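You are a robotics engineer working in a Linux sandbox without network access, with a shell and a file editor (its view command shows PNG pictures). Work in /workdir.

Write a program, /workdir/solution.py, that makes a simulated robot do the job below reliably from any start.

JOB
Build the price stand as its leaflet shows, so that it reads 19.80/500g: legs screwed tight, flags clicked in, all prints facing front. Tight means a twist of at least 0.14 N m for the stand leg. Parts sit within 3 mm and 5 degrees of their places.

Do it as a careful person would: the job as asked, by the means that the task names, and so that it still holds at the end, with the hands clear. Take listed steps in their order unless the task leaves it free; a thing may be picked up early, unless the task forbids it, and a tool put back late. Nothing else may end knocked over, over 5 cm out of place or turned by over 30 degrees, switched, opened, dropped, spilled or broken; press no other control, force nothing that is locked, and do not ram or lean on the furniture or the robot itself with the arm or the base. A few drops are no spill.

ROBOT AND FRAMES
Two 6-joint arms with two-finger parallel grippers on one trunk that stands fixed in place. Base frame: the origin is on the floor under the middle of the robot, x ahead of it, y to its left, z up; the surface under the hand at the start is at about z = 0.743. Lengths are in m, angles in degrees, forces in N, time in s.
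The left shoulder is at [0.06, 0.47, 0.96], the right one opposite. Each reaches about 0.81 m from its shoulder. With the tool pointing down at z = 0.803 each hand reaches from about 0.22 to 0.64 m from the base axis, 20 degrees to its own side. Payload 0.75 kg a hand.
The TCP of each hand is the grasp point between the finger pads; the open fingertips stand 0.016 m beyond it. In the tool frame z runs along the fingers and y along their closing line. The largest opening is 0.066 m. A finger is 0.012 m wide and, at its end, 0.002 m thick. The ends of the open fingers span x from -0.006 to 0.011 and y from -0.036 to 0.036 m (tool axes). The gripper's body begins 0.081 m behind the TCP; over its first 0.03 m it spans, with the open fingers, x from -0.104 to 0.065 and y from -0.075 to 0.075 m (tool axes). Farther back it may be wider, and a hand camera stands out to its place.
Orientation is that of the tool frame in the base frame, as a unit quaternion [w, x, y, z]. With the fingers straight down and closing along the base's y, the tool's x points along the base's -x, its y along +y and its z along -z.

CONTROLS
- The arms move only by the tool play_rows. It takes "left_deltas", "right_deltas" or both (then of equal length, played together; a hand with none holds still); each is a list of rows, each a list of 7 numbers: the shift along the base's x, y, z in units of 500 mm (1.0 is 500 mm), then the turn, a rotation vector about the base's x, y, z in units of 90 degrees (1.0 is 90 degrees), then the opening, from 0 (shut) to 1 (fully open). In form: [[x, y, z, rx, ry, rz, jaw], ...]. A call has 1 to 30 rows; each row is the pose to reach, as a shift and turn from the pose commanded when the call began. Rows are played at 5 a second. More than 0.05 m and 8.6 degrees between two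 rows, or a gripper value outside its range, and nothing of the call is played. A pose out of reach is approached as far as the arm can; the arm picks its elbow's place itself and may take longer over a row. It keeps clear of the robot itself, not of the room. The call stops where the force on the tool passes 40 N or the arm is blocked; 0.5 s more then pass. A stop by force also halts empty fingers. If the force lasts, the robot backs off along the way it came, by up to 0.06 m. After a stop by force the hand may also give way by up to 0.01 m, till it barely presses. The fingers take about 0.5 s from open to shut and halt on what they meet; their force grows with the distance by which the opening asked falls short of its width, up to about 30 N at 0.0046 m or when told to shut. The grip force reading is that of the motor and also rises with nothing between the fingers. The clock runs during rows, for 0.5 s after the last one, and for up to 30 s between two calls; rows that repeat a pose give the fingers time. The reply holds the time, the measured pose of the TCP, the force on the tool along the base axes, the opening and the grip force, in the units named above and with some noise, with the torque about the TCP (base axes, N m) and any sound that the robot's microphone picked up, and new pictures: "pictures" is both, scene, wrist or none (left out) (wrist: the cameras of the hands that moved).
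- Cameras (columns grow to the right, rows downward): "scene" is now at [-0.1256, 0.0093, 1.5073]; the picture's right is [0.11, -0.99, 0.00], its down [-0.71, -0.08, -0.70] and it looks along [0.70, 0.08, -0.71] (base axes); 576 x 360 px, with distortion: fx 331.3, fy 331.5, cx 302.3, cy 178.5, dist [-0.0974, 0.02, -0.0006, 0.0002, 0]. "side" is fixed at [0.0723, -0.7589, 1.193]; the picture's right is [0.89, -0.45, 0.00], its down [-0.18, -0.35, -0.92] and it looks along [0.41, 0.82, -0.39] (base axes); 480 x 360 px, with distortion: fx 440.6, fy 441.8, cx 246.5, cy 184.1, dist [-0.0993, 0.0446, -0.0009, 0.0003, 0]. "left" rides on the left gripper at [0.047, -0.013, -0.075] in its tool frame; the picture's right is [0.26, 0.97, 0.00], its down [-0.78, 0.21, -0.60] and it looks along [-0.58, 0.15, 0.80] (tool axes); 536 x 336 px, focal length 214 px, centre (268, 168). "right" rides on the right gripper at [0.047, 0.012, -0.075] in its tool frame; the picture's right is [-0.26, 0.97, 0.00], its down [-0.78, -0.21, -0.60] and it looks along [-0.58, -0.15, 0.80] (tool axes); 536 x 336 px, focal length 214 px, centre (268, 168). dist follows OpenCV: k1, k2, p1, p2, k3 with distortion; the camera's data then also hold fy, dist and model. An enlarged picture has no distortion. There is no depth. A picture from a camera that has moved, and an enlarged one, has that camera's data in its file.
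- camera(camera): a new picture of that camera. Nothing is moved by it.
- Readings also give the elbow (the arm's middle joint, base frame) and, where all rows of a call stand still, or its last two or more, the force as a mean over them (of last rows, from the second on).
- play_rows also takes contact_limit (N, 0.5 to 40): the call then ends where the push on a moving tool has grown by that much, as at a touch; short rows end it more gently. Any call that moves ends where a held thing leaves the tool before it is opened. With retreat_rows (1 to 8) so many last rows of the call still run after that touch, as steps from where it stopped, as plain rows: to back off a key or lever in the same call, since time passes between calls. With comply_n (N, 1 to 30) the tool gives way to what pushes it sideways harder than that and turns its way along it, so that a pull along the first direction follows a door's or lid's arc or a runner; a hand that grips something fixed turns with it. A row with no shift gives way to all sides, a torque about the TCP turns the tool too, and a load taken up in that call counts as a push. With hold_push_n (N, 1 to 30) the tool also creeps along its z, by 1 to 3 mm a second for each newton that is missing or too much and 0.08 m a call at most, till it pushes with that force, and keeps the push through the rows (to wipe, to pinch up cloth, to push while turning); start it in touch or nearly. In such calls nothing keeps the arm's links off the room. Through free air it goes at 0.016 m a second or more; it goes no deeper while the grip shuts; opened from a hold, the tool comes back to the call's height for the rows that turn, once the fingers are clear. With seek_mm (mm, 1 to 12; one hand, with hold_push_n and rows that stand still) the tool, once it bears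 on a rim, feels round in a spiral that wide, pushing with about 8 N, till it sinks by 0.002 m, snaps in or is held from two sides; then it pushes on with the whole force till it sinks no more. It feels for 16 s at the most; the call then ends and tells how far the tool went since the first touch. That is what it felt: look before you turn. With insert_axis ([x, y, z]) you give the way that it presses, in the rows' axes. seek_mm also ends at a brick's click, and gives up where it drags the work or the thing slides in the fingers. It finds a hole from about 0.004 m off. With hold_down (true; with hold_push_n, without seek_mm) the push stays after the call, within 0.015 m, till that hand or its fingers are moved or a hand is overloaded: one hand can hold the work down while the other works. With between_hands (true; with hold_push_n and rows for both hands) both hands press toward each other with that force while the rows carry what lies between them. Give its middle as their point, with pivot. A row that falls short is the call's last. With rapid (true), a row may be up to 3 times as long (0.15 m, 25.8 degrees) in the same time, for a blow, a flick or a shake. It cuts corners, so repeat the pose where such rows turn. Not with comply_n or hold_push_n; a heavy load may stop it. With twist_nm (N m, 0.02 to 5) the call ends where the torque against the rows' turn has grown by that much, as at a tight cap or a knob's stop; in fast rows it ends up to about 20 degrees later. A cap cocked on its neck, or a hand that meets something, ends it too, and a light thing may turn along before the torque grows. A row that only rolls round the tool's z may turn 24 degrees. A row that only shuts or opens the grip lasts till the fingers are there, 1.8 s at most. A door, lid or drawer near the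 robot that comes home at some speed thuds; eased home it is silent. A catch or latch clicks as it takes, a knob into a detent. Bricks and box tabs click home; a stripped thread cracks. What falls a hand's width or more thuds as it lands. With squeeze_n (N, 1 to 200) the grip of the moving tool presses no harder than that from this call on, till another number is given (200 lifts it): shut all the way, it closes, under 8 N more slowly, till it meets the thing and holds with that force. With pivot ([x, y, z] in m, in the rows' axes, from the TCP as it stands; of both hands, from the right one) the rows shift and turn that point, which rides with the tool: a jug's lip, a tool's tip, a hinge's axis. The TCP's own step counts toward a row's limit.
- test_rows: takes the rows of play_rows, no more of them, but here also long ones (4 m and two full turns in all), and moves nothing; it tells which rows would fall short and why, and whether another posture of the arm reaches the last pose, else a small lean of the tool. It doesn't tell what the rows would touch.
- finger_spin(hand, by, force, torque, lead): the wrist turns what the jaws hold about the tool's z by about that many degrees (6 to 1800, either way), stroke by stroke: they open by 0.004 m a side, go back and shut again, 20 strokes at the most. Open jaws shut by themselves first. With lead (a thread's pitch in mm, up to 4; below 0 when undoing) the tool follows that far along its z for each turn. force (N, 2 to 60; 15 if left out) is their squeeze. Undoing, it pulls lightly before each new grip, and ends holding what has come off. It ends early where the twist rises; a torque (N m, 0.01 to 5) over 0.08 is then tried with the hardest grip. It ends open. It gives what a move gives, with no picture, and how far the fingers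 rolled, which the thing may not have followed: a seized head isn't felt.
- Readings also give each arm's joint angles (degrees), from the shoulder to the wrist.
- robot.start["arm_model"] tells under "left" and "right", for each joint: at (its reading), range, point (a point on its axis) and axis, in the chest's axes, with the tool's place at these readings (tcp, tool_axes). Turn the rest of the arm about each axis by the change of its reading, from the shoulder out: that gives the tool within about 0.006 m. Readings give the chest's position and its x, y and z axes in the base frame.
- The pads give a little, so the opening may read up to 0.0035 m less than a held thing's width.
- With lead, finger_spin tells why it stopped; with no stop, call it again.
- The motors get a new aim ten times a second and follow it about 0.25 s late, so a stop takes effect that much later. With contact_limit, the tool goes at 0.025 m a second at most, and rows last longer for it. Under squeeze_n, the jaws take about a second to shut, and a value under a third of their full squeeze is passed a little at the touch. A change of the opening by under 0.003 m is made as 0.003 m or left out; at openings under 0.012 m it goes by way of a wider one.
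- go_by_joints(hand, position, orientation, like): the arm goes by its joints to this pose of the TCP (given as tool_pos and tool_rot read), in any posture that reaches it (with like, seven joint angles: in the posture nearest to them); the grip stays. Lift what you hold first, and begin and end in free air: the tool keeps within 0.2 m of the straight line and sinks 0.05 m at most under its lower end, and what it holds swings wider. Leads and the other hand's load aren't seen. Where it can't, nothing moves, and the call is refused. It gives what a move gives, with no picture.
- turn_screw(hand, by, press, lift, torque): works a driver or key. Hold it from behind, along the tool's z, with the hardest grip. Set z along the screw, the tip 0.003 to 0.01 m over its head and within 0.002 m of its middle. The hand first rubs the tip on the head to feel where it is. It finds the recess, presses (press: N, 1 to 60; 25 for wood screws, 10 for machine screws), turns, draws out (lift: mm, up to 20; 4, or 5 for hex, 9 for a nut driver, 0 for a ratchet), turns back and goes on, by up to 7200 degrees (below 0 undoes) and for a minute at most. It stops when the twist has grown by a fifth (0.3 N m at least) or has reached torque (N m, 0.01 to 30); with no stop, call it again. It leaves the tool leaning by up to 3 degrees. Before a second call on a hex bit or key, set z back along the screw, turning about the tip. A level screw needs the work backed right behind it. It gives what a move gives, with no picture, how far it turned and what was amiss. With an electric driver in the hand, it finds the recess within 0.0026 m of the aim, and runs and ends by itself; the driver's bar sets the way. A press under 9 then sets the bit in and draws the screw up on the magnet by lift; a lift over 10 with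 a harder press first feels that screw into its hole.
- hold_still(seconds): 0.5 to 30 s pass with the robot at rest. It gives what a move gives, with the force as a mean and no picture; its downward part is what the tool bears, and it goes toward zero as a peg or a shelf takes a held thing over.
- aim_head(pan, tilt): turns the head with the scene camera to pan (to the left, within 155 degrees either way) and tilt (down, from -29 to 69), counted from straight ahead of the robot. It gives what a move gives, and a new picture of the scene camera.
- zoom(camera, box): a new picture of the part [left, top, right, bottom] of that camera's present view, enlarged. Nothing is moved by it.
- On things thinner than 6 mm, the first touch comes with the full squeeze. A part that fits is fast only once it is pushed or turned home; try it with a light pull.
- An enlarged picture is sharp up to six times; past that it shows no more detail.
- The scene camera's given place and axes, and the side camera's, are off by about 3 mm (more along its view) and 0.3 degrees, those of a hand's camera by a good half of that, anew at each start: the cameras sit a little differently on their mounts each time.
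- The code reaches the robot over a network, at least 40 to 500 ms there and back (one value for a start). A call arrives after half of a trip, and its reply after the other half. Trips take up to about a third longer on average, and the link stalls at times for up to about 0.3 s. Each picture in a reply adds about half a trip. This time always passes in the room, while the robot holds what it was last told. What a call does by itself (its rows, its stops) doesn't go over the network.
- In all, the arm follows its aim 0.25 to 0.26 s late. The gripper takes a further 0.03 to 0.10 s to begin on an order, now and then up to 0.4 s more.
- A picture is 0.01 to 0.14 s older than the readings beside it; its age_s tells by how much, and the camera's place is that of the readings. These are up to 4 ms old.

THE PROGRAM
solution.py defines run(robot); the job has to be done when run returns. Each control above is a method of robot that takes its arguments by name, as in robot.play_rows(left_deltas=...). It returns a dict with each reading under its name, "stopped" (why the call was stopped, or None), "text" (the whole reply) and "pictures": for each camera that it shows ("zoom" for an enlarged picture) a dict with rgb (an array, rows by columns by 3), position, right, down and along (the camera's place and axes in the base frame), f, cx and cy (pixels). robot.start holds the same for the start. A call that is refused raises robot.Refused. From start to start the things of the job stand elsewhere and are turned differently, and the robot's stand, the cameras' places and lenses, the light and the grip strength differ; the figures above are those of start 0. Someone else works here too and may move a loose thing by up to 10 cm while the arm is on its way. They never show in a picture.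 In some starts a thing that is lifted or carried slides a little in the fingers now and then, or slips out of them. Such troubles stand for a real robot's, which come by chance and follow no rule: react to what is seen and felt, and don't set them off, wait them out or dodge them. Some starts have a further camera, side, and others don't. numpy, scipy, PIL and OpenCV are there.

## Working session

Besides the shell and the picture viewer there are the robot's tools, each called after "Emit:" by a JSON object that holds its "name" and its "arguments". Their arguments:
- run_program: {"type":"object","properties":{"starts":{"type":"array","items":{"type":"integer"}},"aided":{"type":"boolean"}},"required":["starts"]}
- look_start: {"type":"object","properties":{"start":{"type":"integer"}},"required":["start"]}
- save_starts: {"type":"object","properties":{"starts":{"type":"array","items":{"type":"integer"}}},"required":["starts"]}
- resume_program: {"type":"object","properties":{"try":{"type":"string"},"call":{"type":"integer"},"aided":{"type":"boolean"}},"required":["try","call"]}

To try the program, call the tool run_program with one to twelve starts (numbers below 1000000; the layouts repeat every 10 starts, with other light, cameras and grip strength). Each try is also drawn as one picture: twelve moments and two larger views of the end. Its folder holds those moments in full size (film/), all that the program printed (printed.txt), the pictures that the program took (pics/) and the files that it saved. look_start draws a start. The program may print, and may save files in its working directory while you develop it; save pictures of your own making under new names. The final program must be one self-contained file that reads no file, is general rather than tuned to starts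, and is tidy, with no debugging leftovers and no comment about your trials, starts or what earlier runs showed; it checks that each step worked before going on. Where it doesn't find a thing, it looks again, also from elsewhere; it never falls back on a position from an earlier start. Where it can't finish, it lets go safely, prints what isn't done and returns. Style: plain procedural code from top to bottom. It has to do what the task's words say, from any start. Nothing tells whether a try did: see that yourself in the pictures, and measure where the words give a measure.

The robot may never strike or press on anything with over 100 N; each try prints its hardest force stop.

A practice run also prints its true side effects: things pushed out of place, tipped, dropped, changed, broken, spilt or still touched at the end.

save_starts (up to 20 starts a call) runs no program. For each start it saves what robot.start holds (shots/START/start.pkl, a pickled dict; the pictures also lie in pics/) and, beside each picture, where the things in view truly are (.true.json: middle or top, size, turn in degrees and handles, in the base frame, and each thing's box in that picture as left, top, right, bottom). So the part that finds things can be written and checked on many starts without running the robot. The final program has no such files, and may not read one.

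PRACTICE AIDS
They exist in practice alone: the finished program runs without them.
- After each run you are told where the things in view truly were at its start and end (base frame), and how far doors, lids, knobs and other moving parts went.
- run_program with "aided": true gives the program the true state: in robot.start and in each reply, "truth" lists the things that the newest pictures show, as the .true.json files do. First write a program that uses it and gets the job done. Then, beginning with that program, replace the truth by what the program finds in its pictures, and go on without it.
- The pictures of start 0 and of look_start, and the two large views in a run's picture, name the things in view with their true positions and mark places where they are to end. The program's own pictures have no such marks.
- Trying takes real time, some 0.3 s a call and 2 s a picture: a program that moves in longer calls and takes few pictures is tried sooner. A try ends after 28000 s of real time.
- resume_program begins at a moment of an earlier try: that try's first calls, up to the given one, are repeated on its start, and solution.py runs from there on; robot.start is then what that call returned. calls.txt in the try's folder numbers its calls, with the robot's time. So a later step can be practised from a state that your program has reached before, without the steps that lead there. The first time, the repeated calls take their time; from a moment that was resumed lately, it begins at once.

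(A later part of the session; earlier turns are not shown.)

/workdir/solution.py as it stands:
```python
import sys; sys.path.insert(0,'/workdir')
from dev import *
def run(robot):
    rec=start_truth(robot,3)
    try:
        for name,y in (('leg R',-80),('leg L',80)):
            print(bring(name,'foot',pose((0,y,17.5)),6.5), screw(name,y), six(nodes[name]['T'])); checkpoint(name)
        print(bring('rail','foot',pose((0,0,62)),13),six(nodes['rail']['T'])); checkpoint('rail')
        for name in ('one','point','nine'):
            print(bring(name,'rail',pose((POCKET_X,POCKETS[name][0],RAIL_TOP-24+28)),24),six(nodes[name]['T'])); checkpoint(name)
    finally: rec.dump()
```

```bash
cd /workdir && wc -l src/*.py dev.py solution.py && cat src/p1.py
```

```text
  345 src/p1.py
  492 src/p2.py
  223 src/p3.py
  159 src/p4.py
  202 src/p6.py
  100 dev.py
   11 solution.py
 1532 total
"""Builds the price stand of the leaflet so that it reads 19.80/500g.

Lengths are in mm. Poses are 4 x 4 matrices in the frame of the work board: its origin is the
middle of the board's top, x points away from the robot, y to the left and z up.
"""
import cv2
import numpy as np
from scipy.spatial.transform import Rotation

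DEG = np.pi / 180
EX, EY, EZ = np.eye(3)
HANDS = ("left", "right")
OTHER = {"left": "right", "right": "left"}
SIDE = {"left": 1, "right": -1}
rng = np.random.default_rng(0)


# ---------------------------------------------------------------------------- poses

def unit(v):
    return v / np.maximum(np.linalg.norm(v, axis=-1, keepdims=True), 1e-12)


def rot(v):
    v = np.array(v, float)
    return Rotation.from_rotvec(v.reshape(-1, 3)).as_matrix().reshape(v.shape[:-1] + (3, 3))


def rotvec(R):
    return Rotation.from_matrix(R.reshape(-1, 3, 3)).as_rotvec().reshape(R.shape[:-2] + (3,))


def pose(p=(0, 0, 0), R=np.eye(3)):
    p = np.asarray(p, float)
    T = np.zeros(np.broadcast_shapes(p.shape[:-1], R.shape[:-2]) + (4, 4))
    T[..., :3, :3], T[..., :3, 3], T[..., 3, 3] = R, p, 1
    return T


def turn(axis, angle):
    return pose(R=rot(np.multiply.outer(angle, axis)))


def up(height):
    return pose(np.multiply.outer(height, EZ))


def inv(T):
    R = np.swapaxes(T[..., :3, :3], -1, -2)
    return pose(-(R @ T[..., :3, 3:])[..., 0], R)


def apply(T, points):
    points = np.asarray(points, float)
    shift = T[..., :3, 3] if points.ndim == 1 else T[..., None, :3, 3]
    return points @ np.swapaxes(T[..., :3, :3], -1, -2) + shift


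def twist(d, centre=np.zeros(3)):
    """The motion that turns by d[3:] about the centre and shifts by d[:3]."""
    d = np.asarray(d, float)
    return pose(centre + d[..., :3], rot(d[..., 3:])) @ pose(-centre)


def between(A, B, centre):
    """The shift of the centre and the turn that take pose A to pose B."""
    M = B @ inv(A)
    return np.concatenate([apply(M, centre) - centre, rotvec(M[..., :3, :3])], -1)


def adjoint(T):
    R = T[:3, :3]
    return np.block([[R, np.cross(T[:3, 3], R.T).T], [np.zeros((3, 3)), R]])


def angle(R):
    return np.arccos(np.clip((np.trace(R[..., :3, :3], axis1=-2, axis2=-1) - 1) / 2, -1, 1))


# ---------------------------------------------------------------------------- shapes
# An edge sample is a row of point, tangent and the normals of the two faces that meet there.
# A box is (x0, x1, y0, y1, z0, z1). A lathe is (x, y, [(radius, z), ...]) from the bottom up.

def line(a, b, n1, n2):
    a, b = np.array(a, float), np.array(b, float)
    length = np.linalg.norm(b - a)
    count = max(1, round(length - 1.5))
    part = (0.75 + (np.arange(count) + 0.5) / count * (length - 1.5)) / length
    return np.c_[a + part[:, None] * (b - a), np.tile(np.r_[unit(b - a), n1, n2], (count, 1))]


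def arc(centre, radius, start, end, n1, n2):
    """Each normal is given by its outward and its upward part."""
    count = max(2, int(radius * (end - start)))
    a = start + (np.arange(count) + 0.5) / count * (end - start)
    out = np.c_[np.cos(a), np.sin(a), 0 * a]
    return np.c_[centre + radius * out, np.cross(EZ, out),
                 n1[0] * out + n1[1] * EZ, n2[0] * out + n2[1] * EZ]


def rim(x0, x1, y0, y1, z, radius=0, face=1, hole=False):
    r, top = radius, face * EZ
    edges = [line((x, y0 + r, z), (x, y1 - r, z), top, top if hole else s * EX)
             for x, s in ((x0, -1), (x1, 1))]
    edges += [line((x0 + r, y, z), (x1 - r, y, z), top, top if hole else s * EY)
              for y, s in ((y0, -1), (y1, 1))]
    corners = ((x1 - r, y1 - r), (x0 + r, y1 - r), (x0 + r, y0 + r), (x1 - r, y0 + r))
    if radius > 2:
        edges += [arc(c + (z,), r, k * np.pi / 2, (k + 1) * np.pi / 2, (0, face), (1, 0))
                  for k, c in enumerate(corners)]
    return np.vstack(edges)


def block(x0, x1, y0, y1, z0, z1, radius=0):
    edges = [rim(x0, x1, y0, y1, z1, radius), rim(x0, x1, y0, y1, z0, radius, -1)]
    if radius == 0:
        edges += [line((x, y, z0), (x, y, z1), s * EX, t * EY)
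                  for x, s in ((x0, -1), (x1, 1)) for y, t in ((y0, -1), (y1, 1))]
    return np.vstack(edges)


def plate(outline, half):
    """The edges of both faces of an upright plate with this outline in y and z."""
    edges = []
    for a, b in zip(outline, np.roll(outline, -1, 0)):
        out = unit(np.array([0, b[1] - a[1], a[0] - b[0]]))
        edges += [line((s * half, *a), (s * half, *b), s * EX, out) for s in (-1, 1)]
    return np.vstack(edges)


def make_shape(edges, boxes, lathes=(), colour=None):
    """Boxes hold the whole part, for collisions; cores lie inside it and hide its own edges."""
    edges, boxes = list(edges), [np.array(b, float) for b in boxes]
    cores = [b + np.tile([0.8, -0.8], 3) for b in boxes]
    for x, y, profile in lathes:
        profile = np.array(profile, float)
        steps = np.diff(np.r_[[(0, profile[0, 1])], profile, [(0, profile[-1, 1])]], axis=0)
        normals = unit(steps[:, ::-1] * (1, -1))
        for (r, z), n1, n2 in zip(profile, normals, normals[1:]):
            bend = n1[0] * n2[1] - n1[1] * n2[0]
            if bend < 0:
                n1 = n2 = (1, 0)
            if abs(bend) > 0.3:
                edges.append(arc((x, y, z), r, 0, 2 * np.pi, n1, n2))
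        for (r0, z0), (r1, z1) in zip(profile, profile[1:]):
            if z1 > z0:
                r, c = max(r0, r1), 0.7 * min(r0, r1)
                boxes.append(np.array([x - r, x + r, y - r, y + r, z0, z1]))
                cores.append(np.array([x - c, x + c, y - c, y + c, z0, z1 - 0.5]))
    boxes = np.array(boxes)
    low, high = boxes[:, ::2].min(0), boxes[:, 1::2].max(0)
    corners = np.array([(x, y, z) for x in (low[0], high[0]) for y in (low[1], high[1])
                        for z in (low[2], high[2])])
    return dict(edges=np.vstack(edges), boxes=boxes, cores=np.array(cores), lathes=lathes,
                colour=colour, corners=corners, centre=(low + high) / 2,
                radius=np.linalg.norm(high - low) / 2)


def limbs(lathes, eye):
    """The outlines of turned parts as they are seen from the eye."""
    edges = [np.zeros((0, 12))]
    for x, y, profile in lathes:
        bearing, distance = np.arctan2(eye[1] - y, eye[0] - x), np.hypot(eye[0] - x, eye[1] - y)
        for (r0, z0), (r1, z1) in zip(profile, profile[1:]):
            if r0 == r1 and distance > 2 * r0:
                for a in bearing + np.array([-1, 1]) * np.arccos(r0 / distance):
                    out = np.array([np.cos(a), np.sin(a), 0])
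                    foot = (x, y, 0) + r0 * out
                    edges.append(line(foot + z0 * EZ, foot + z1 * EZ, unit(eye - foot), out))
    return np.vstack(edges)


MAT_TOP, TABLE_TOP = -8.0, -11.0
FOOT_TOP, STUD_TOP, STUD_Y = 12.0, 24.0, 80.0
LEG_SHOULDER, LEG_TOP = 50.0, 63.0
RAIL_TOP, POCKET_DEPTH, SLOT_DEPTH, PIN_LENGTH = 34.0, 20.0, 20.0, 12.0
POCKET_X, SLOT_X, HOLE_Y = -9.55, 10.35, 136.0
POCKETS = {"yuan": (102, 30), "one": (68, 30), "nine": (34, 30), "point": (7, 16),
           "eight": (-20, 30), "zero": (-54, 30), "weight": (-95, 44)}
RACK_SLOTS = [(x, y) for x in range(-116, 117, 58) for y in (-225, 225)]


def board_shape():
    fixtures = [((-135, 136, y - 29, y + 29, 0, 11.8), 2) for y in (-225.4, 225.4)]
    fixtures += [((-140, -110, y - 15, y + 15, 0, 16), 4) for y in (-60, 60)]
    fixtures += [((129.5, 150.5, -105, 105, 0, 17.8), 3)]
    edges = [rim(-160, 160, -260, 260, 0, 12), rim(-170, 230, -290, 290, MAT_TOP, 16)]
    edges += [block(*box, radius) for box, radius in fixtures]
    edges += [rim(x - 6, x + 6, y - 16, y + 16, 11.8, hole=True) for x, y in RACK_SLOTS]
    slabs = [(-160, 160, -260, 260, -40, 0), (-170, 230, -290, 290, -40, MAT_TOP)]
    return make_shape(edges, slabs + [box for box, _ in fixtures])


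def foot_shape():
    stud = [(4, FOOT_TOP), (4, STUD_TOP - 1), (3, STUD_TOP)]
    return make_shape([block(-42.5, 42.5, -110, 110, 0, 11.4, 15)],
                      [(-42.5, 42.5, -100, 100, 0, FOOT_TOP), (-33, 33, -110, 110, 0, FOOT_TOP)],
                      [(0, y, stud) for y in (-STUD_Y, STUD_Y)], "dark")


def leg_shape():
    profile = [(14, 0), (14, 16), (9, 20), (9, LEG_SHOULDER), (5, LEG_SHOULDER),
               (5, LEG_TOP - 2), (3.5, LEG_TOP)]
    return make_shape([], [], [(0, 0, profile)])


def rail_shape():
    box = (-19, 19, -150, 150, 0, RAIL_TOP)
    edges = [block(*box, 2), rim(SLOT_X - 2.75, SLOT_X + 2.75, -95.7, 95.7, RAIL_TOP, hole=True)]
    edges += [rim(POCKET_X - 5.35, POCKET_X + 5.35, y - w / 2 - 0.4, y + w / 2 + 0.4, RAIL_TOP,
                  hole=True) for y, w in POCKETS.values()]
    edges += [arc((0, y, RAIL_TOP), 4.76, 0, 2 * np.pi, (0, 1), (0, 1)) for y in (-HOLE_Y, HOLE_Y)]
    return make_shape(edges, [box], colour="dark")


def box_shape(box, colour):
    return make_shape([block(*box)], [box], colour=colour)


def flag_shape(radii, colour):
    a = np.arange(len(radii)) * 2 * np.pi / len(radii)
    outline = np.c_[np.cos(a), np.sin(a)] * np.array(radii)[:, None] + (0, 112)
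    r = max(radii)
    head = [(-2.5, 2.5, -r * w, r * w, 112 - r * h, 112 + r * h)
            for w, h in ((1, 0.45), (0.8, 0.8), (0.45, 1))]
    stem = [(3.5, -PIN_LENGTH), (4.5, 1.5 - PIN_LENGTH), (4.5, 0), (7, 0), (7, 42), (3, 46),
            (3, 112 - r)]
    shape = make_shape([plate(outline, 2.5)], head, [(0, 0, stem)], colour)
    shape["cores"][:3] = (-1.7, 1.7, -15, 15, 97, 127)
    return shape


SHAPES = {
    "board": board_shape(), "foot": foot_shape(), "leg": leg_shape(), "rail": rail_shape(),
    "card": box_shape((-2.5, 2.5, -95, 95, 0, 125), "red"),
    "star": flag_shape([31, 23] * 12, "orange"), "round": flag_shape([28] * 40, "green"),
    **{f"tile{w}": box_shape((-5, 5, -w / 2, w / 2, -28, 28), "yellow") for w in (16, 30, 44)},
}
# The table, and room kept free for whatever stands behind and beside the mat.
SURROUNDINGS = np.array([(-215, 600, -900, 900, -80, TABLE_TOP), (250, 600, -900, 900, -40, 330),
                         (-150, 600, -900, -345, -40, 90), (-150, 600, 345, 900, -40, 60)], float)


# ---------------------------------------------------------------------------- the arms

CHAIN = (((0, 0, 0), EZ), ((0, 0, 0), EY), ((59.55, 0, 300), EY), ((0, 0, 300), EZ),
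         ((0, 0, 0), EY), ((0, 0, 0), EZ))
HAND_LENGTH, FULL_OPENING = 199.7, 66.0
FINGERTIP = np.array([2.25, 0, 16])
JOINT_RANGE = np.radians([(-170, 170), (-100, 66), (14, 170), (-150, 150), (10, 121), (-170, 170)])


def shoulder(hand):
    return np.array([60, 470 * SIDE[hand], 960.0])


def joint_signs(hand):
    return np.array([-SIDE[hand], 1, 1, -SIDE[hand], 1, -SIDE[hand]])


def links(hand, q):
    """The frames of the six links and of the tool, in the robot's base frame."""
    q = q * joint_signs(hand)
    frames = [pose(shoulder(hand))]
    for j, (shift, axis) in enumerate(CHAIN):
        frames.append(frames[-1] @ pose(shift, rot(np.multiply.outer(q[..., j], axis))))
    return frames[1:] + [frames[-1] @ up(HAND_LENGTH)]


def jacobian(hand, frames):
    axes = np.array([T[:3, :3] @ axis for T, (_, axis) in zip(frames, CHAIN)])
    axes *= joint_signs(hand)[:, None]
    return np.c_[np.cross([T[:3, 3] for T in frames[:6]], axes), axes].T


def joints_for(hand, T):
    """The joint angles for tool poses in the base frame; nan where the wrist is out of reach."""
    wrist = T[..., :3, 3] - HAND_LENGTH * T[..., :3, 2] - shoulder(hand)
    out, height = np.hypot(wrist[..., 0], wrist[..., 1]), wrist[..., 2]
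    upper, crank = np.hypot(59.55, 300), np.arctan2(59.55, 300)
    cosine = (out ** 2 + height ** 2 - upper ** 2 - 300 ** 2) / (600 * upper)
    bend = np.arccos(np.clip(cosine, -1, 1))
    waist = np.arctan2(wrist[..., 1], wrist[..., 0])
    lift = np.arctan2(out, height) - np.arctan2(300 * np.sin(bend), upper + 300 * np.cos(bend))
    M = inv(turn(EZ, waist) @ turn(EY, lift + bend)) @ T
    q = np.stack([waist, lift - crank, bend + crank, np.arctan2(M[..., 1, 2], M[..., 0, 2]),
                  np.arccos(np.clip(M[..., 2, 2], -1, 1)),
                  np.arctan2(M[..., 2, 1], -M[..., 2, 0])], -1)
    return np.where(np.abs(cosine)[..., None] < 1, q * joint_signs(hand), np.nan)


def joint_room(q):
    """How far the joints stay inside their working range; negative if they do not."""
    room = np.minimum(q - JOINT_RANGE[:, 0], JOINT_RANGE[:, 1] - q).min(-1)
    return np.nan_to_num(room, nan=-1)


def joint_torques(hand, frames, forces):
    """The torques (N m) from forces, each given as the last joint before it, point and force."""
    J = jacobian(hand, frames)
    return sum((np.arange(6) <= last) * (np.r_[force, np.cross(point, force)] @ J)
               for last, point, force in forces) / 1000


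def weight_torques(hand, frames):
    top, elbow, wrist = (T[:3, 3] for T in frames[1:4])
    return joint_torques(hand, frames, [(1, (top + elbow) / 2, -7.84 * EZ),
                                        (2, (elbow + wrist) / 2, -7.35 * EZ),
                                        (5, apply(frames[5], (-8, 0, 85)), -7.35 * EZ)])


def finger_balls():
    """Balls (x, y, z, radius) that fill one finger; y counts outward from its grip."""
    levels = (16.3, 0, -31, -47, -75)
    spans = ((-2.5, -8.3, -19.2, -28, -20), (7, 10.7, 17, 26, 20),
             (0.5, 2, 5.3, 6.3, 7.5), (3, 11, 24, 27, 27))
    balls = []
    for z in (14.9, 11.7, 7.5, 2.5, -4, -11, -19, -28, -38, -50, -64):
        x0, x1, y0, y1 = (np.interp(-z, np.negative(levels), span) for span in spans)
        r = (y1 - y0) / 2
        for x in np.linspace(x0 + r, x1 - r, int((x1 - x0) / (2.2 * r)) + 1):
            balls.append((x, y0 + r, z, r))
    return np.array(balls)


FINGER_BALLS = finger_balls()
PALM_BALLS = np.array([(x, y, -85.5, 15) for x in (-8, 5) for y in np.linspace(-63, 63, 8)]
                      + [(-28, 0, -92, 16), (-15, 0, -115, 32), (-53, 0, -125, 20),
                         (-76, 0, -117, 31), (-100, 0, -117, 31), (0, 0, -150, 37),
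                         (0, 0, -195, 42)], float)


def hand_balls(hand, opening):
    finger = FINGER_BALLS + (0, opening / 2, 0, 0)
    camera = [(52, -12 * SIDE[hand], -81, 19), (30, -6 * SIDE[hand], -86, 12)]
    return np.vstack([finger, finger * (1, -1, 1, 1), PALM_BALLS, camera])


def arm_balls(frames, balls):
    """The middles and radii of the balls on the tool and of those along the arm."""
    top, elbow, wrist = (T[..., None, :3, 3] for T in frames[1:4])
    along = np.linspace(0, 1, 7)[:-1, None]
    middles = [apply(frames[6], balls[:, :3]), elbow + along * (wrist - elbow),
               top + along * (elbow - top)]
    return np.concatenate(middles, -2), np.r_[balls[:, 3], [48] * 6, [55] * 6]
```

```bash
cd /workdir && cat src/p2.py
```

```text
# ---------------------------------------------------------------------------- what is known
# One Kalman filter holds all uncertain poses as a tree: the robot's base, the errors of its
# joints and cameras, and each part, which hangs on the board, on another part or on a hand.

NODE_LIMIT = 36
FLEX = np.array([0, 0, -0.08, -0.3, -0.3, -0.3]) * DEG
SLACK = np.array([0.5, 0.5, 0.5, 0.12 * DEG, 0.12 * DEG, 0.12 * DEG])
RESTING = np.array([1, 1, 0.03, 0.03 * DEG, 0.03 * DEG, DEG])
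LOOSE = np.array([1, 1, 1, DEG, DEG, DEG])
state = {}
nodes = {}
parts = {}
arms = {}


def add_node(name, parent, T):
    drop_node(name)
    first = min(set(range(0, 6 * NODE_LIMIT, 6)) - {n["at"].start for n in nodes.values()})
    nodes[name] = dict(parent=parent, T=T, at=slice(first, first + 6))


def drop_node(name):
    if name in nodes:
        at = nodes.pop(name)["at"]
        state["cov"][at] = state["cov"][:, at] = 0


def frame(name):
    """The pose of a node, and how it moves with the errors in the filter."""
    if name == "board":
        return np.eye(4), np.zeros((6, 6 * NODE_LIMIT))
    node = nodes[name]
    T, A = frame(node["parent"])
    if "arm" in node:
        frames = links(node["arm"], arms[node["arm"]]["bent"] + node["T"])
        A[:, node["at"]] = adjoint(T) @ jacobian(node["arm"], frames)
        return T @ frames[6], A
    T = T @ node["T"]
    A[:, node["at"]] = adjoint(T)
    return T, A


def where(name):
    return frame(name)[0]


def shape_of(name):
    return SHAPES[parts[name]["kind"]]


def middle(name):
    return apply(where(name), shape_of(name)["centre"])


def loosen(name, spread, axes=None):
    """Adds doubt about a node, along and about the given axes, or else those of the board."""
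    axes = pose(middle(name)) if axes is None else axes
    M, at = adjoint(inv(where(name)) @ axes), nodes[name]["at"]
    state["cov"][at, at] += (M * np.square(spread)) @ M.T


def put_part(name, kind, T, spread, parent="board", axes=None):
    add_node(name, parent, inv(where(parent)) @ T)
    parts.setdefault(name, {}).update(kind=kind, lost=False)
    loosen(name, spread, axes)


def drop_part(name):
    for child in [n for n in nodes if nodes[n]["parent"] == name]:
        hang(child, "board")
    drop_node(name)
    parts.pop(name, None)


def hang(name, parent):
    """Lets a part move with another node from now on."""
    (T, A), (P, B), at = frame(name), frame(parent), nodes[name]["at"]
    M = np.eye(6 * NODE_LIMIT)
    M[at] = adjoint(inv(T)) @ (A - B)
    state["cov"] = M @ state["cov"] @ M.T
    nodes[name].update(parent=parent, T=inv(P) @ T)


def relative(name, other, centre):
    (T, A), (C, B) = frame(name), frame(other)
    return T, C, adjoint(pose(-centre)) @ (A - B)


def doubt(name, other, centre):
    A = relative(name, other, centre)[2]
    return A @ state["cov"] @ A.T


def absorb(name, other, centre, seen, info, pull=np.zeros(6)):
    """Takes in a measurement of one node's pose in the frame of another."""
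    moved = np.zeros(6 * NODE_LIMIT)
    for _ in range(2):
        T, C, A = relative(name, other, centre)
        spread = state["cov"] @ A.T
        gain = spread @ np.linalg.inv(np.eye(6) + info @ A @ spread)
        step = gain @ (pull + info @ (between(T, C @ seen, centre) + A @ moved)) - moved
        moved += step
        for node in nodes.values():
            d = step[node["at"]]
            node["T"] = node["T"] + d if "arm" in node else node["T"] @ twist(d)
    cov = state["cov"] - gain @ info @ spread.T
    state["cov"] = (cov + cov.T) / 2


def note_joints(hand, q):
    """Takes new joint readings; what was learnt about the hand's slack fades as it moves."""
    arm, frames = arms[hand], links(hand, q)
    if "q" in arm:
        moved = np.abs(q - arm["q"]).max() / DEG
        keep = np.exp(-moved / 12) * (1 - 0.2 * min(moved / 0.2, 1))
        node, cov = nodes[hand], state["cov"]
        node["T"] = twist(keep * between(np.eye(4), node["T"], np.zeros(3)))
        cov[node["at"]] *= keep
        cov[:, node["at"]] *= keep
        cov[node["at"], node["at"]] += np.diag((1 - keep ** 2) * SLACK ** 2)
        at = nodes[hand + " joints"]["at"]
        cov[at, at] += np.eye(6) * moved * (0.002 * DEG) ** 2
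    arm.update(q=q, bent=q + FLEX * weight_torques(hand, frames))


def read_pose(reply, hand):
    R = Rotation.from_quat(np.roll(reply[hand + "_tool_rot"], -1)).as_matrix()
    return pose(1000 * np.array(reply[hand + "_tool_pos"]), R)


def note(reply):
    """Takes in the readings of a reply; tool pose and joint angles together are the finest."""
    for hand in HANDS:
        q = np.radians(np.delete(reply[hand + "_joint angles"], 2))
        frames, T = links(hand, q), read_pose(reply, hand)
        weights = 0.0006 / np.repeat([0.12, 0.0007], 3)
        J = weights[:, None] * adjoint(pose(-T[:3, 3])) @ jacobian(hand, frames)
        miss = weights * between(frames[6], T, T[:3, 3])
        note_joints(hand, q + np.linalg.solve(J.T @ J + np.eye(6), J.T @ miss))
        arms[hand]["opening"] = 1000 * reply[hand + "_gripper_width"]
    return reply


def camera_pose(picture):
    R = Rotation.from_matrix(np.c_[picture["right"], picture["down"], picture["along"]])
    return pose(1000 * np.array(picture["position"]), R.as_matrix())


def begin(robot):
    """Sets the filter up from the first readings, with the board's place still open."""
    for table in (state, nodes, parts, arms):
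        table.clear()
    state.update(robot=robot, cov=np.zeros((6 * NODE_LIMIT,) * 2), lens={}, log=[])
    parts["board"] = dict(kind="board", lost=False)
    add_node("base", "board", np.eye(4))
    for hand in HANDS:
        arms[hand] = dict(jaw=FULL_OPENING, held=None, bias=np.zeros(6), drag=np.zeros(6))
    note(robot.start)
    for hand in HANDS:
        picture, camera = robot.start["pictures"][hand], hand + " camera"
        state["lens"][camera] = picture
        add_node(hand + " joints", "base", np.zeros(6))
        nodes[hand + " joints"]["arm"] = hand
        at = nodes[hand + " joints"]["at"]
        state["cov"][at, at] = np.diag(np.radians([0.8, 0.5, 0.5, 2, 2, 2.5]) ** 2)
        add_node(hand, hand + " joints", np.eye(4))
        loosen(hand, SLACK, where(hand))
        add_node(camera, hand, inv(read_pose(robot.start, hand)) @ camera_pose(picture))
        loosen(camera, LOOSE * np.repeat([2.5, 0.25], 3), where(camera))


def note_fixed_camera(name, picture):
    state["lens"][name] = picture
    add_node(name, "base", camera_pose(picture))
    loosen(name, LOOSE * np.array([3.5, 3.5, 6, 0.35, 0.35, 0.35]), where(name))


# ---------------------------------------------------------------------------- solids

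def placed_boxes(T, boxes):
    """Boxes as their inverse poses and half sizes."""
    low, high = boxes[:, ::2], boxes[:, 1::2]
    return list(zip(inv(T @ pose((low + high) / 2)), (high - low) / 2))


def solids(without=()):
    return [box for name in parts if name not in without
            for box in placed_boxes(where(name), shape_of(name)["boxes"])]


def true_links(hand, q):
    base = where("base")
    return [base @ T for T in links(hand, q + joint_error(hand))]


def joint_error(hand):
    return nodes[hand + " joints"]["T"] + arms[hand]["bent"] - arms[hand]["q"]


def robot_balls(hands=HANDS):
    both = [arm_balls(true_links(h, arms[h]["q"]), hand_balls(h, arms[h]["opening"]))
            for h in hands]
    return np.vstack([middles for middles, _ in both]), np.hstack([radii for _, radii in both])


def hidden(points, eye, boxes, balls=None, grow=0.0):
    """Tells for each point whether a box or a ball lies between it and the eye."""
    rays = eye - points
    length = np.linalg.norm(rays, axis=1)
    rays /= length[:, None]
    out = np.zeros(len(points), bool)

    def passes(middles, radii):
        along = rays @ middles.T - (rays * points).sum(1)[:, None]
        reach = np.clip(along, 0, length[:, None])
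        square = (middles ** 2).sum(1) - 2 * points @ middles.T + (points ** 2).sum(1)[:, None]
        return square - reach * (2 * along - reach) < radii ** 2

    if boxes:
        poses, halves = np.array([T for T, _ in boxes]), np.array([h for _, h in boxes]) + grow
        i, j = np.nonzero(passes(inv(poses)[:, :3, 3], np.linalg.norm(halves, axis=1)))
        start = np.einsum("nij,nj->ni", poses[j, :3, :3], points[i]) + poses[j, :3, 3]
        way = np.einsum("nij,nj->ni", poses[j, :3, :3], rays[i]) + 1e-12
        mid, span = -start / way, halves[j] / np.abs(way)
        enter, leave = (mid - span).max(1), (mid + span).min(1)
        out[i[np.maximum(enter, 0.3) < np.minimum(leave, length[i])]] = True
    if balls is not None:
        middles, radii = balls
        away = np.linalg.norm(middles - eye, axis=1) > radii + 15
        out |= passes(middles[away], 1.1 * radii[away] + 1.2).any(1)
    return out


# ---------------------------------------------------------------------------- pictures

def project(view, points):
    """Pixel places and depths of points in a view without distortion."""
    c = apply(inv(view["T"]), points)
    depth = np.maximum(c[..., 2:], 1)
    return view["f"] * c[..., :2] / depth + (view["cx"] - 0.5, view["cy"] - 0.5), depth[..., 0]


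def in_frame(view, pixels, border=4):
    size = np.array(view["rgb"].shape[1::-1])
    return ((pixels > border) & (pixels < size - 1 - border)).all(-1)


def lens_pixels(camera, points):
    """Where points lie in the camera's own whole picture."""
    lens = state["lens"][camera]
    c = apply(inv(where(camera)), points)
    xy = np.clip(c[:, :2] / np.maximum(c[:, 2:], 1), -1.5, 1.5)
    k1, k2 = lens.get("dist", (0, 0))[:2]
    r2 = (xy ** 2).sum(1, keepdims=True)
    return lens["f"] * xy * (1 + k1 * r2 + k2 * r2 ** 2) + (lens["cx"], lens["cy"])


def snap(camera, box):
    reply = state["robot"].zoom(camera=camera.split()[0], box=[int(b) for b in box])
    return make_view(camera, reply["pictures"]["zoom"])


def make_view(camera, picture):
    view = {key: picture[key] for key in ("rgb", "f", "cx", "cy")}
    tones = cv2.GaussianBlur(np.sqrt(view["rgb"].astype(np.float32) + 4), (0, 0), 0.7)
    view.update(camera=camera, T=where(camera), tones=tones, balls=robot_balls(), fields={})
    return view


def box_round(camera, points, most=6.0, border=6):
    """The part of a camera's picture that holds the points, enlarged at most so many times."""
    size = np.array(state["lens"][camera]["rgb"].shape[1::-1])
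    pixels = np.clip(lens_pixels(camera, points), 0, size)
    low, high = pixels.min(0) - border, pixels.max(0) + border
    half = size / 2 * np.clip(((high - low) / size).max(), 1 / most, 1)
    centre = np.clip((low + high) / 2, half, size - half)
    return np.round(np.r_[centre - half, centre + half])


def sample(image, pixels, border=cv2.BORDER_REPLICATE):
    flat = pixels.reshape(-1, pixels.shape[-2], 2).astype(np.float32)
    values = cv2.remap(image, flat, None, cv2.INTER_LINEAR, borderMode=border)
    return values.reshape(pixels.shape[:-1] + image.shape[2:])


def edge_field(view, blur):
    """How strongly and in which direction each pixel lies on an edge, spread by a blur."""
    if 0 not in view["fields"]:
        smooth = cv2.GaussianBlur(view["tones"], (0, 0), 0.6)
        gx, gy = (cv2.Sobel(smooth, cv2.CV_32F, *d) / 8 for d in ((1, 0), (0, 1)))
        xx, yy, xy = (gx * gx).sum(2), (gy * gy).sum(2), (gx * gy).sum(2)
        view["fields"][0] = np.dstack([xx - yy, 2 * xy]) / (xx + yy + 0.15 ** 2)[..., None]
    if blur not in view["fields"]:
        view["fields"][blur] = cv2.GaussianBlur(view["fields"][0], (0, 0), blur)
    return view["fields"][blur]


def edge_agreement(view, pixels, tangents, blur):
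    field = sample(edge_field(view, blur), pixels, cv2.BORDER_CONSTANT)
    tx, ty = tangents[..., 0], tangents[..., 1]
    return field[..., 0] * (ty * ty - tx * tx) - field[..., 1] * 2 * tx * ty


def seen_edges(view, shape, T, boxes, most=320, balls=True):
    """The edge samples of a shape at pose T that the view shows, in the board's frame."""
    eye = apply(inv(T), view["T"][:3, 3])
    edges = np.vstack([shape["edges"], limbs(shape["lathes"], eye)])
    toward = unit(eye - edges[:, :3])
    facing = np.einsum("nij,nj->ni", edges[:, 6:].reshape(-1, 2, 3), toward)
    edges = edges[(facing.max(1) > 0.08) & (np.abs((toward * edges[:, 3:6]).sum(1)) < 0.95)]
    edges = np.c_[apply(T, edges[:, :3]),
                  (edges[:, 3:].reshape(-1, 3) @ T[:3, :3].T).reshape(-1, 9)]
    pixels, depth = project(view, edges[:, :3])
    keep = in_frame(view, pixels) & (depth > 15)
    edges, pixels = edges[keep], pixels[keep]
    if len(edges) > 1:
        run = np.cumsum(np.minimum(np.linalg.norm(np.diff(pixels, axis=0), axis=1), 6))
        edges = edges[np.unique(run // max(2.5, run[-1] / most / 1.5), return_index=True)[1]]
    eye = view["T"][:3, 3]
    edges = edges[~hidden(edges[:, :3], eye, placed_boxes(T, shape["cores"]))]
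    return edges[~hidden(edges[:, :3], eye, boxes, view["balls"] if balls else None, 0.2)]


def edge_lines(view, edges, centre):
    """Pixels and outward normals of edge samples, and how the pixels move with a twist."""
    points, R = edges[:, :3], view["T"][:3, :3]
    pixels, depth = project(view, points)
    slope = (pixels + 0.5 - (view["cx"], view["cy"])) / view["f"]
    G = (R.T[:2] - slope[:, :, None] * R[:, 2]) * (view["f"] / depth)[:, None, None]
    tangents = unit(np.einsum("nij,nj->ni", G, edges[:, 3:6]))
    normals = tangents[:, ::-1] * (1, -1)
    outward = np.einsum("ni,nij,nj->n", normals, G, edges[:, 6:9] + edges[:, 9:])
    normals *= np.where(outward < 0, -1, 1)[:, None]
    return pixels, normals, np.concatenate([G, np.cross((points - centre)[:, None], G)], 2)


def nearest_edges(view, pixels, normals, spread):
    """How far along each normal the likeliest edge lies, and its strength."""
    steps = np.arange(-int(2 * spread) - 3, int(2 * spread) + 4)
    across = pixels[:, None] + steps[:, None] * normals[:, None]
    along = (normals[:, ::-1] * (1, -1))[:, None]
    tones = sum(sample(view["tones"], across + k * along) for k in (-1.5, 0, 1.5)) / 3
    slope = np.linalg.norm(tones[:, 2:] - tones[:, :-2], axis=2) / 2
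    a, b, c = slope[:, :-2], slope[:, 1:-1], slope[:, 2:]
    steps = steps[2:-2]
    score = ((b >= a) & (b > c) & (b > 0.06)) * np.sqrt(np.minimum(b, 1))
    score = score * np.exp(-0.5 * (steps / spread) ** 2)
    best = (np.arange(len(pixels)), score.argmax(1))
    a, b, c = a[best], b[best], c[best]
    shift = steps[best[1]] + 0.5 * (a - c) / np.minimum(a - 2 * b + c, -1e-6)
    return np.where(score[best] > 0, shift, 9), np.where(score[best] > 0, b, 0)


def search(score, mean, cov, rounds=6, count=500):
    """Narrows a cloud of guesses down to the best; score also gets the cloud's covariance."""
    weights = np.linspace(1, 0.1, 20) ** 2
    for k in range(rounds):
        values, axes = np.linalg.eigh(cov)
        noise = rng.standard_normal((count * (3 if k == 0 else 1), len(mean)))
        guesses = mean + (noise * np.sqrt(np.maximum(values, 0))) @ axes.T
        best = guesses[np.argsort(-score(guesses, cov))[:20]]
        mean, cov = weights @ best / weights.sum(), np.cov(best.T) + 0.1 * cov
    return mean


def pixel_spread(J, cov):
    return np.sqrt(np.median(np.einsum("nij,jk,nik->n", J, cov, J)))


def fit_edges(views, shape, T, centre, prior, boxes, balls=True):
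    """Moves a shape from pose T onto its edges in the views, within a prior about the centre."""
    def edges_at(d):
        found = [(v, seen_edges(v, shape, twist(d, centre) @ T, boxes, balls=balls)) for v in views]
        return [(v, edges) for v, edges in found if len(edges) >= 8]

    def lines_at(d):
        M = twist(d, centre) @ inv(twist(listed, centre))
        return [(v, *edge_lines(v, np.c_[apply(M, e[:, :3]), e[:, 3:]], centre + d[:3]))
                for v, e in shown]

    def score(guesses, cov):
        total = 0
        for view, pixels, normals, J in lines:
            k = slice(None, None, 1 + len(pixels) * len(lines) // 260)
            blur = float(np.clip(2 ** round(np.log2(pixel_spread(J, cov) / 6 + 0.01)), 1, 8))
            moved = pixels[k] + (J[k] @ (guesses - d).T).transpose(2, 0, 1)
            total = total + edge_agreement(view, moved, normals[k, ::-1] * (1, -1), blur).mean(1)
        return total / len(lines) - 0.002 * (guesses @ stiffness * guesses).sum(1)

    d = listed = np.zeros(6)
    stiffness = np.linalg.inv(prior + np.diag((1e-3 * LOOSE) ** 2))
    shown = edges_at(d)
    if sum(len(edges) for _, edges in shown) < 20:
        return None
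    lines = lines_at(d)
    spread = max(pixel_spread(J, prior) for *_, J in lines)
    for share in (1, 0.3):
        if spread * share > 2.5:
            d = listed = search(score, d, prior * share ** 2)
            shown = edges_at(d)
            if not shown:
                return None
            lines = lines_at(d)
    for reach in (3, 2, 1.5, 1.2, 1.2)[0 if spread > 1.5 else 2:]:
        rows, shifts, strengths = [], [], []
        for view, pixels, normals, J in lines_at(d):
            shift, strength = nearest_edges(view, pixels, normals, reach)
            rows.append(np.c_[np.einsum("ni,nij->nj", normals, J), np.ones(len(J))])
            shifts.append(shift)
            strengths.append(strength)
        J, shift, strength = np.vstack(rows), np.hstack(shifts), np.hstack(strengths)
        trust = np.minimum(strength / 0.4, 1) * min(2.0, 120 * len(rows) / len(J))
        step = np.zeros(7)
        for _ in range(3):
            weights = trust / (1 + ((shift - J @ step) / (0.6 * reach)) ** 2)
            H, g = (J.T * weights) @ J, (J.T * weights) @ shift
            H[6, 6] += 1 / 0.35 ** 2
            info, pull = H[:6, :6] - np.outer(H[6, :6], H[6, :6]) / H[6, 6], g[:6] - H[6, :6] * g[6] / H[6, 6]
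            step[:6] = np.linalg.solve(info + stiffness, pull - stiffness @ d)
            step[6] = (g[6] - H[6, :6] @ step[:6]) / H[6, 6]
        d = d + step[:6]
    close = (np.abs(shift - J @ step) < 1.2) & (strength > 0)
    floor = np.diag(np.repeat([0.08, 0.1 / min(shape["radius"], 150)], 3) ** 2)
    soften = np.linalg.inv(np.eye(6) + info @ floor)
    return dict(T=twist(d, centre) @ T, info=soften @ info, pull=soften @ (pull - info @ step[:6]),
                support=close.mean(), count=len(close), surprise=d @ stiffness @ d, shift=d)


def track(view, name):
    """Fits a part to a view. Returns the share of its edges found, or None if it hardly shows."""
    camera, shape, boxes = view["camera"], shape_of(name), solids([name])
    view["T"], T = where(camera), where(name)
    centre = middle(name)
    fit = fit_edges([view], shape, T, centre, doubt(name, camera, centre), boxes)
    if fit is None:
        return None
    if (fit["support"] < 0.75 or fit["surprise"] > 20) and name != "board":
        spread = LOOSE * (2.5, 2.5, 2.5, 3, 3, 3) if held(name) else RESTING * (3, 3, 10, 10, 10, 3)
        prior = doubt(name, camera, centre) + np.diag(spread ** 2)
        again = fit_edges([view], shape, T, centre, prior, boxes)
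        if again and again["support"] > 0.7 and (again["support"] > fit["support"] + 0.15
                                                 or fit["surprise"] > 20):
            loosen(name, spread)
            fit = again
    if fit["support"] > 0.55 and fit["surprise"] < 30:
        absorb(name, camera, centre, inv(view["T"]) @ fit["T"], fit["info"], fit["pull"])
        view["T"] = where(camera)
    return fit


def held(name):
    return nodes[name]["parent"] in HANDS


def track_all(view, first=()):
    """Fits the board and all parts that a view shows, the surest first."""
    fits = {}
    view["balls"] = robot_balls()
    for name in sorted(parts, key=lambda n: (n != "board", n in first, -shape_of(n)["radius"])):
        pixels, depth = project(view, apply(where(name), shape_of(name)["corners"]))
        size = view["rgb"].shape[1::-1]
        shows = depth.max() > 20 and (pixels.max(0) > 0).all() and (pixels.min(0) < size).all()
        if shows and not parts[name]["lost"]:
            fit = track(view, name)
            if fit:
                fits[name] = fit
    return fits


def finger_shape(opening):
    outline = (((7.26, 4.31, 16.82), (15.53, 21.38, -23.51)),
               ((-2.27, 0.61, 15.77), (-19.16, 5.3, -31)),
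               ((6.99, 0.51, 16.36), (-2.49, 0.48, 15.89)))
    edges = [line(*((np.array(ends) + (0, opening / 2, 0)) * (1, s, 1)), -EZ, out * (1, s, 1))
             for s in (-1, 1) for ends, out in zip(outline, (EY, -EY, 2 * EZ))]
    return make_shape(edges, [(0, 2, 0, 2, -100, -98)])


def calibrate_mount(hand):
    """Finds how the hand's camera sits, from the outlines of the open fingers."""
    camera, shape = hand + " camera", finger_shape(arms[hand]["opening"])
    for _ in range(2):
        points = apply(where(hand), shape["edges"][:, :3])
        view = snap(camera, box_round(camera, points))
        T = where(hand)
        fit = fit_edges([view], shape, T, T[:3, 3], doubt(hand, camera, T[:3, 3]), [], False)
        if fit and fit["support"] > 0.6:
            absorb(hand, camera, T[:3, 3], inv(view["T"]) @ fit["T"], fit["info"], fit["pull"])
            return fit
    return None
```

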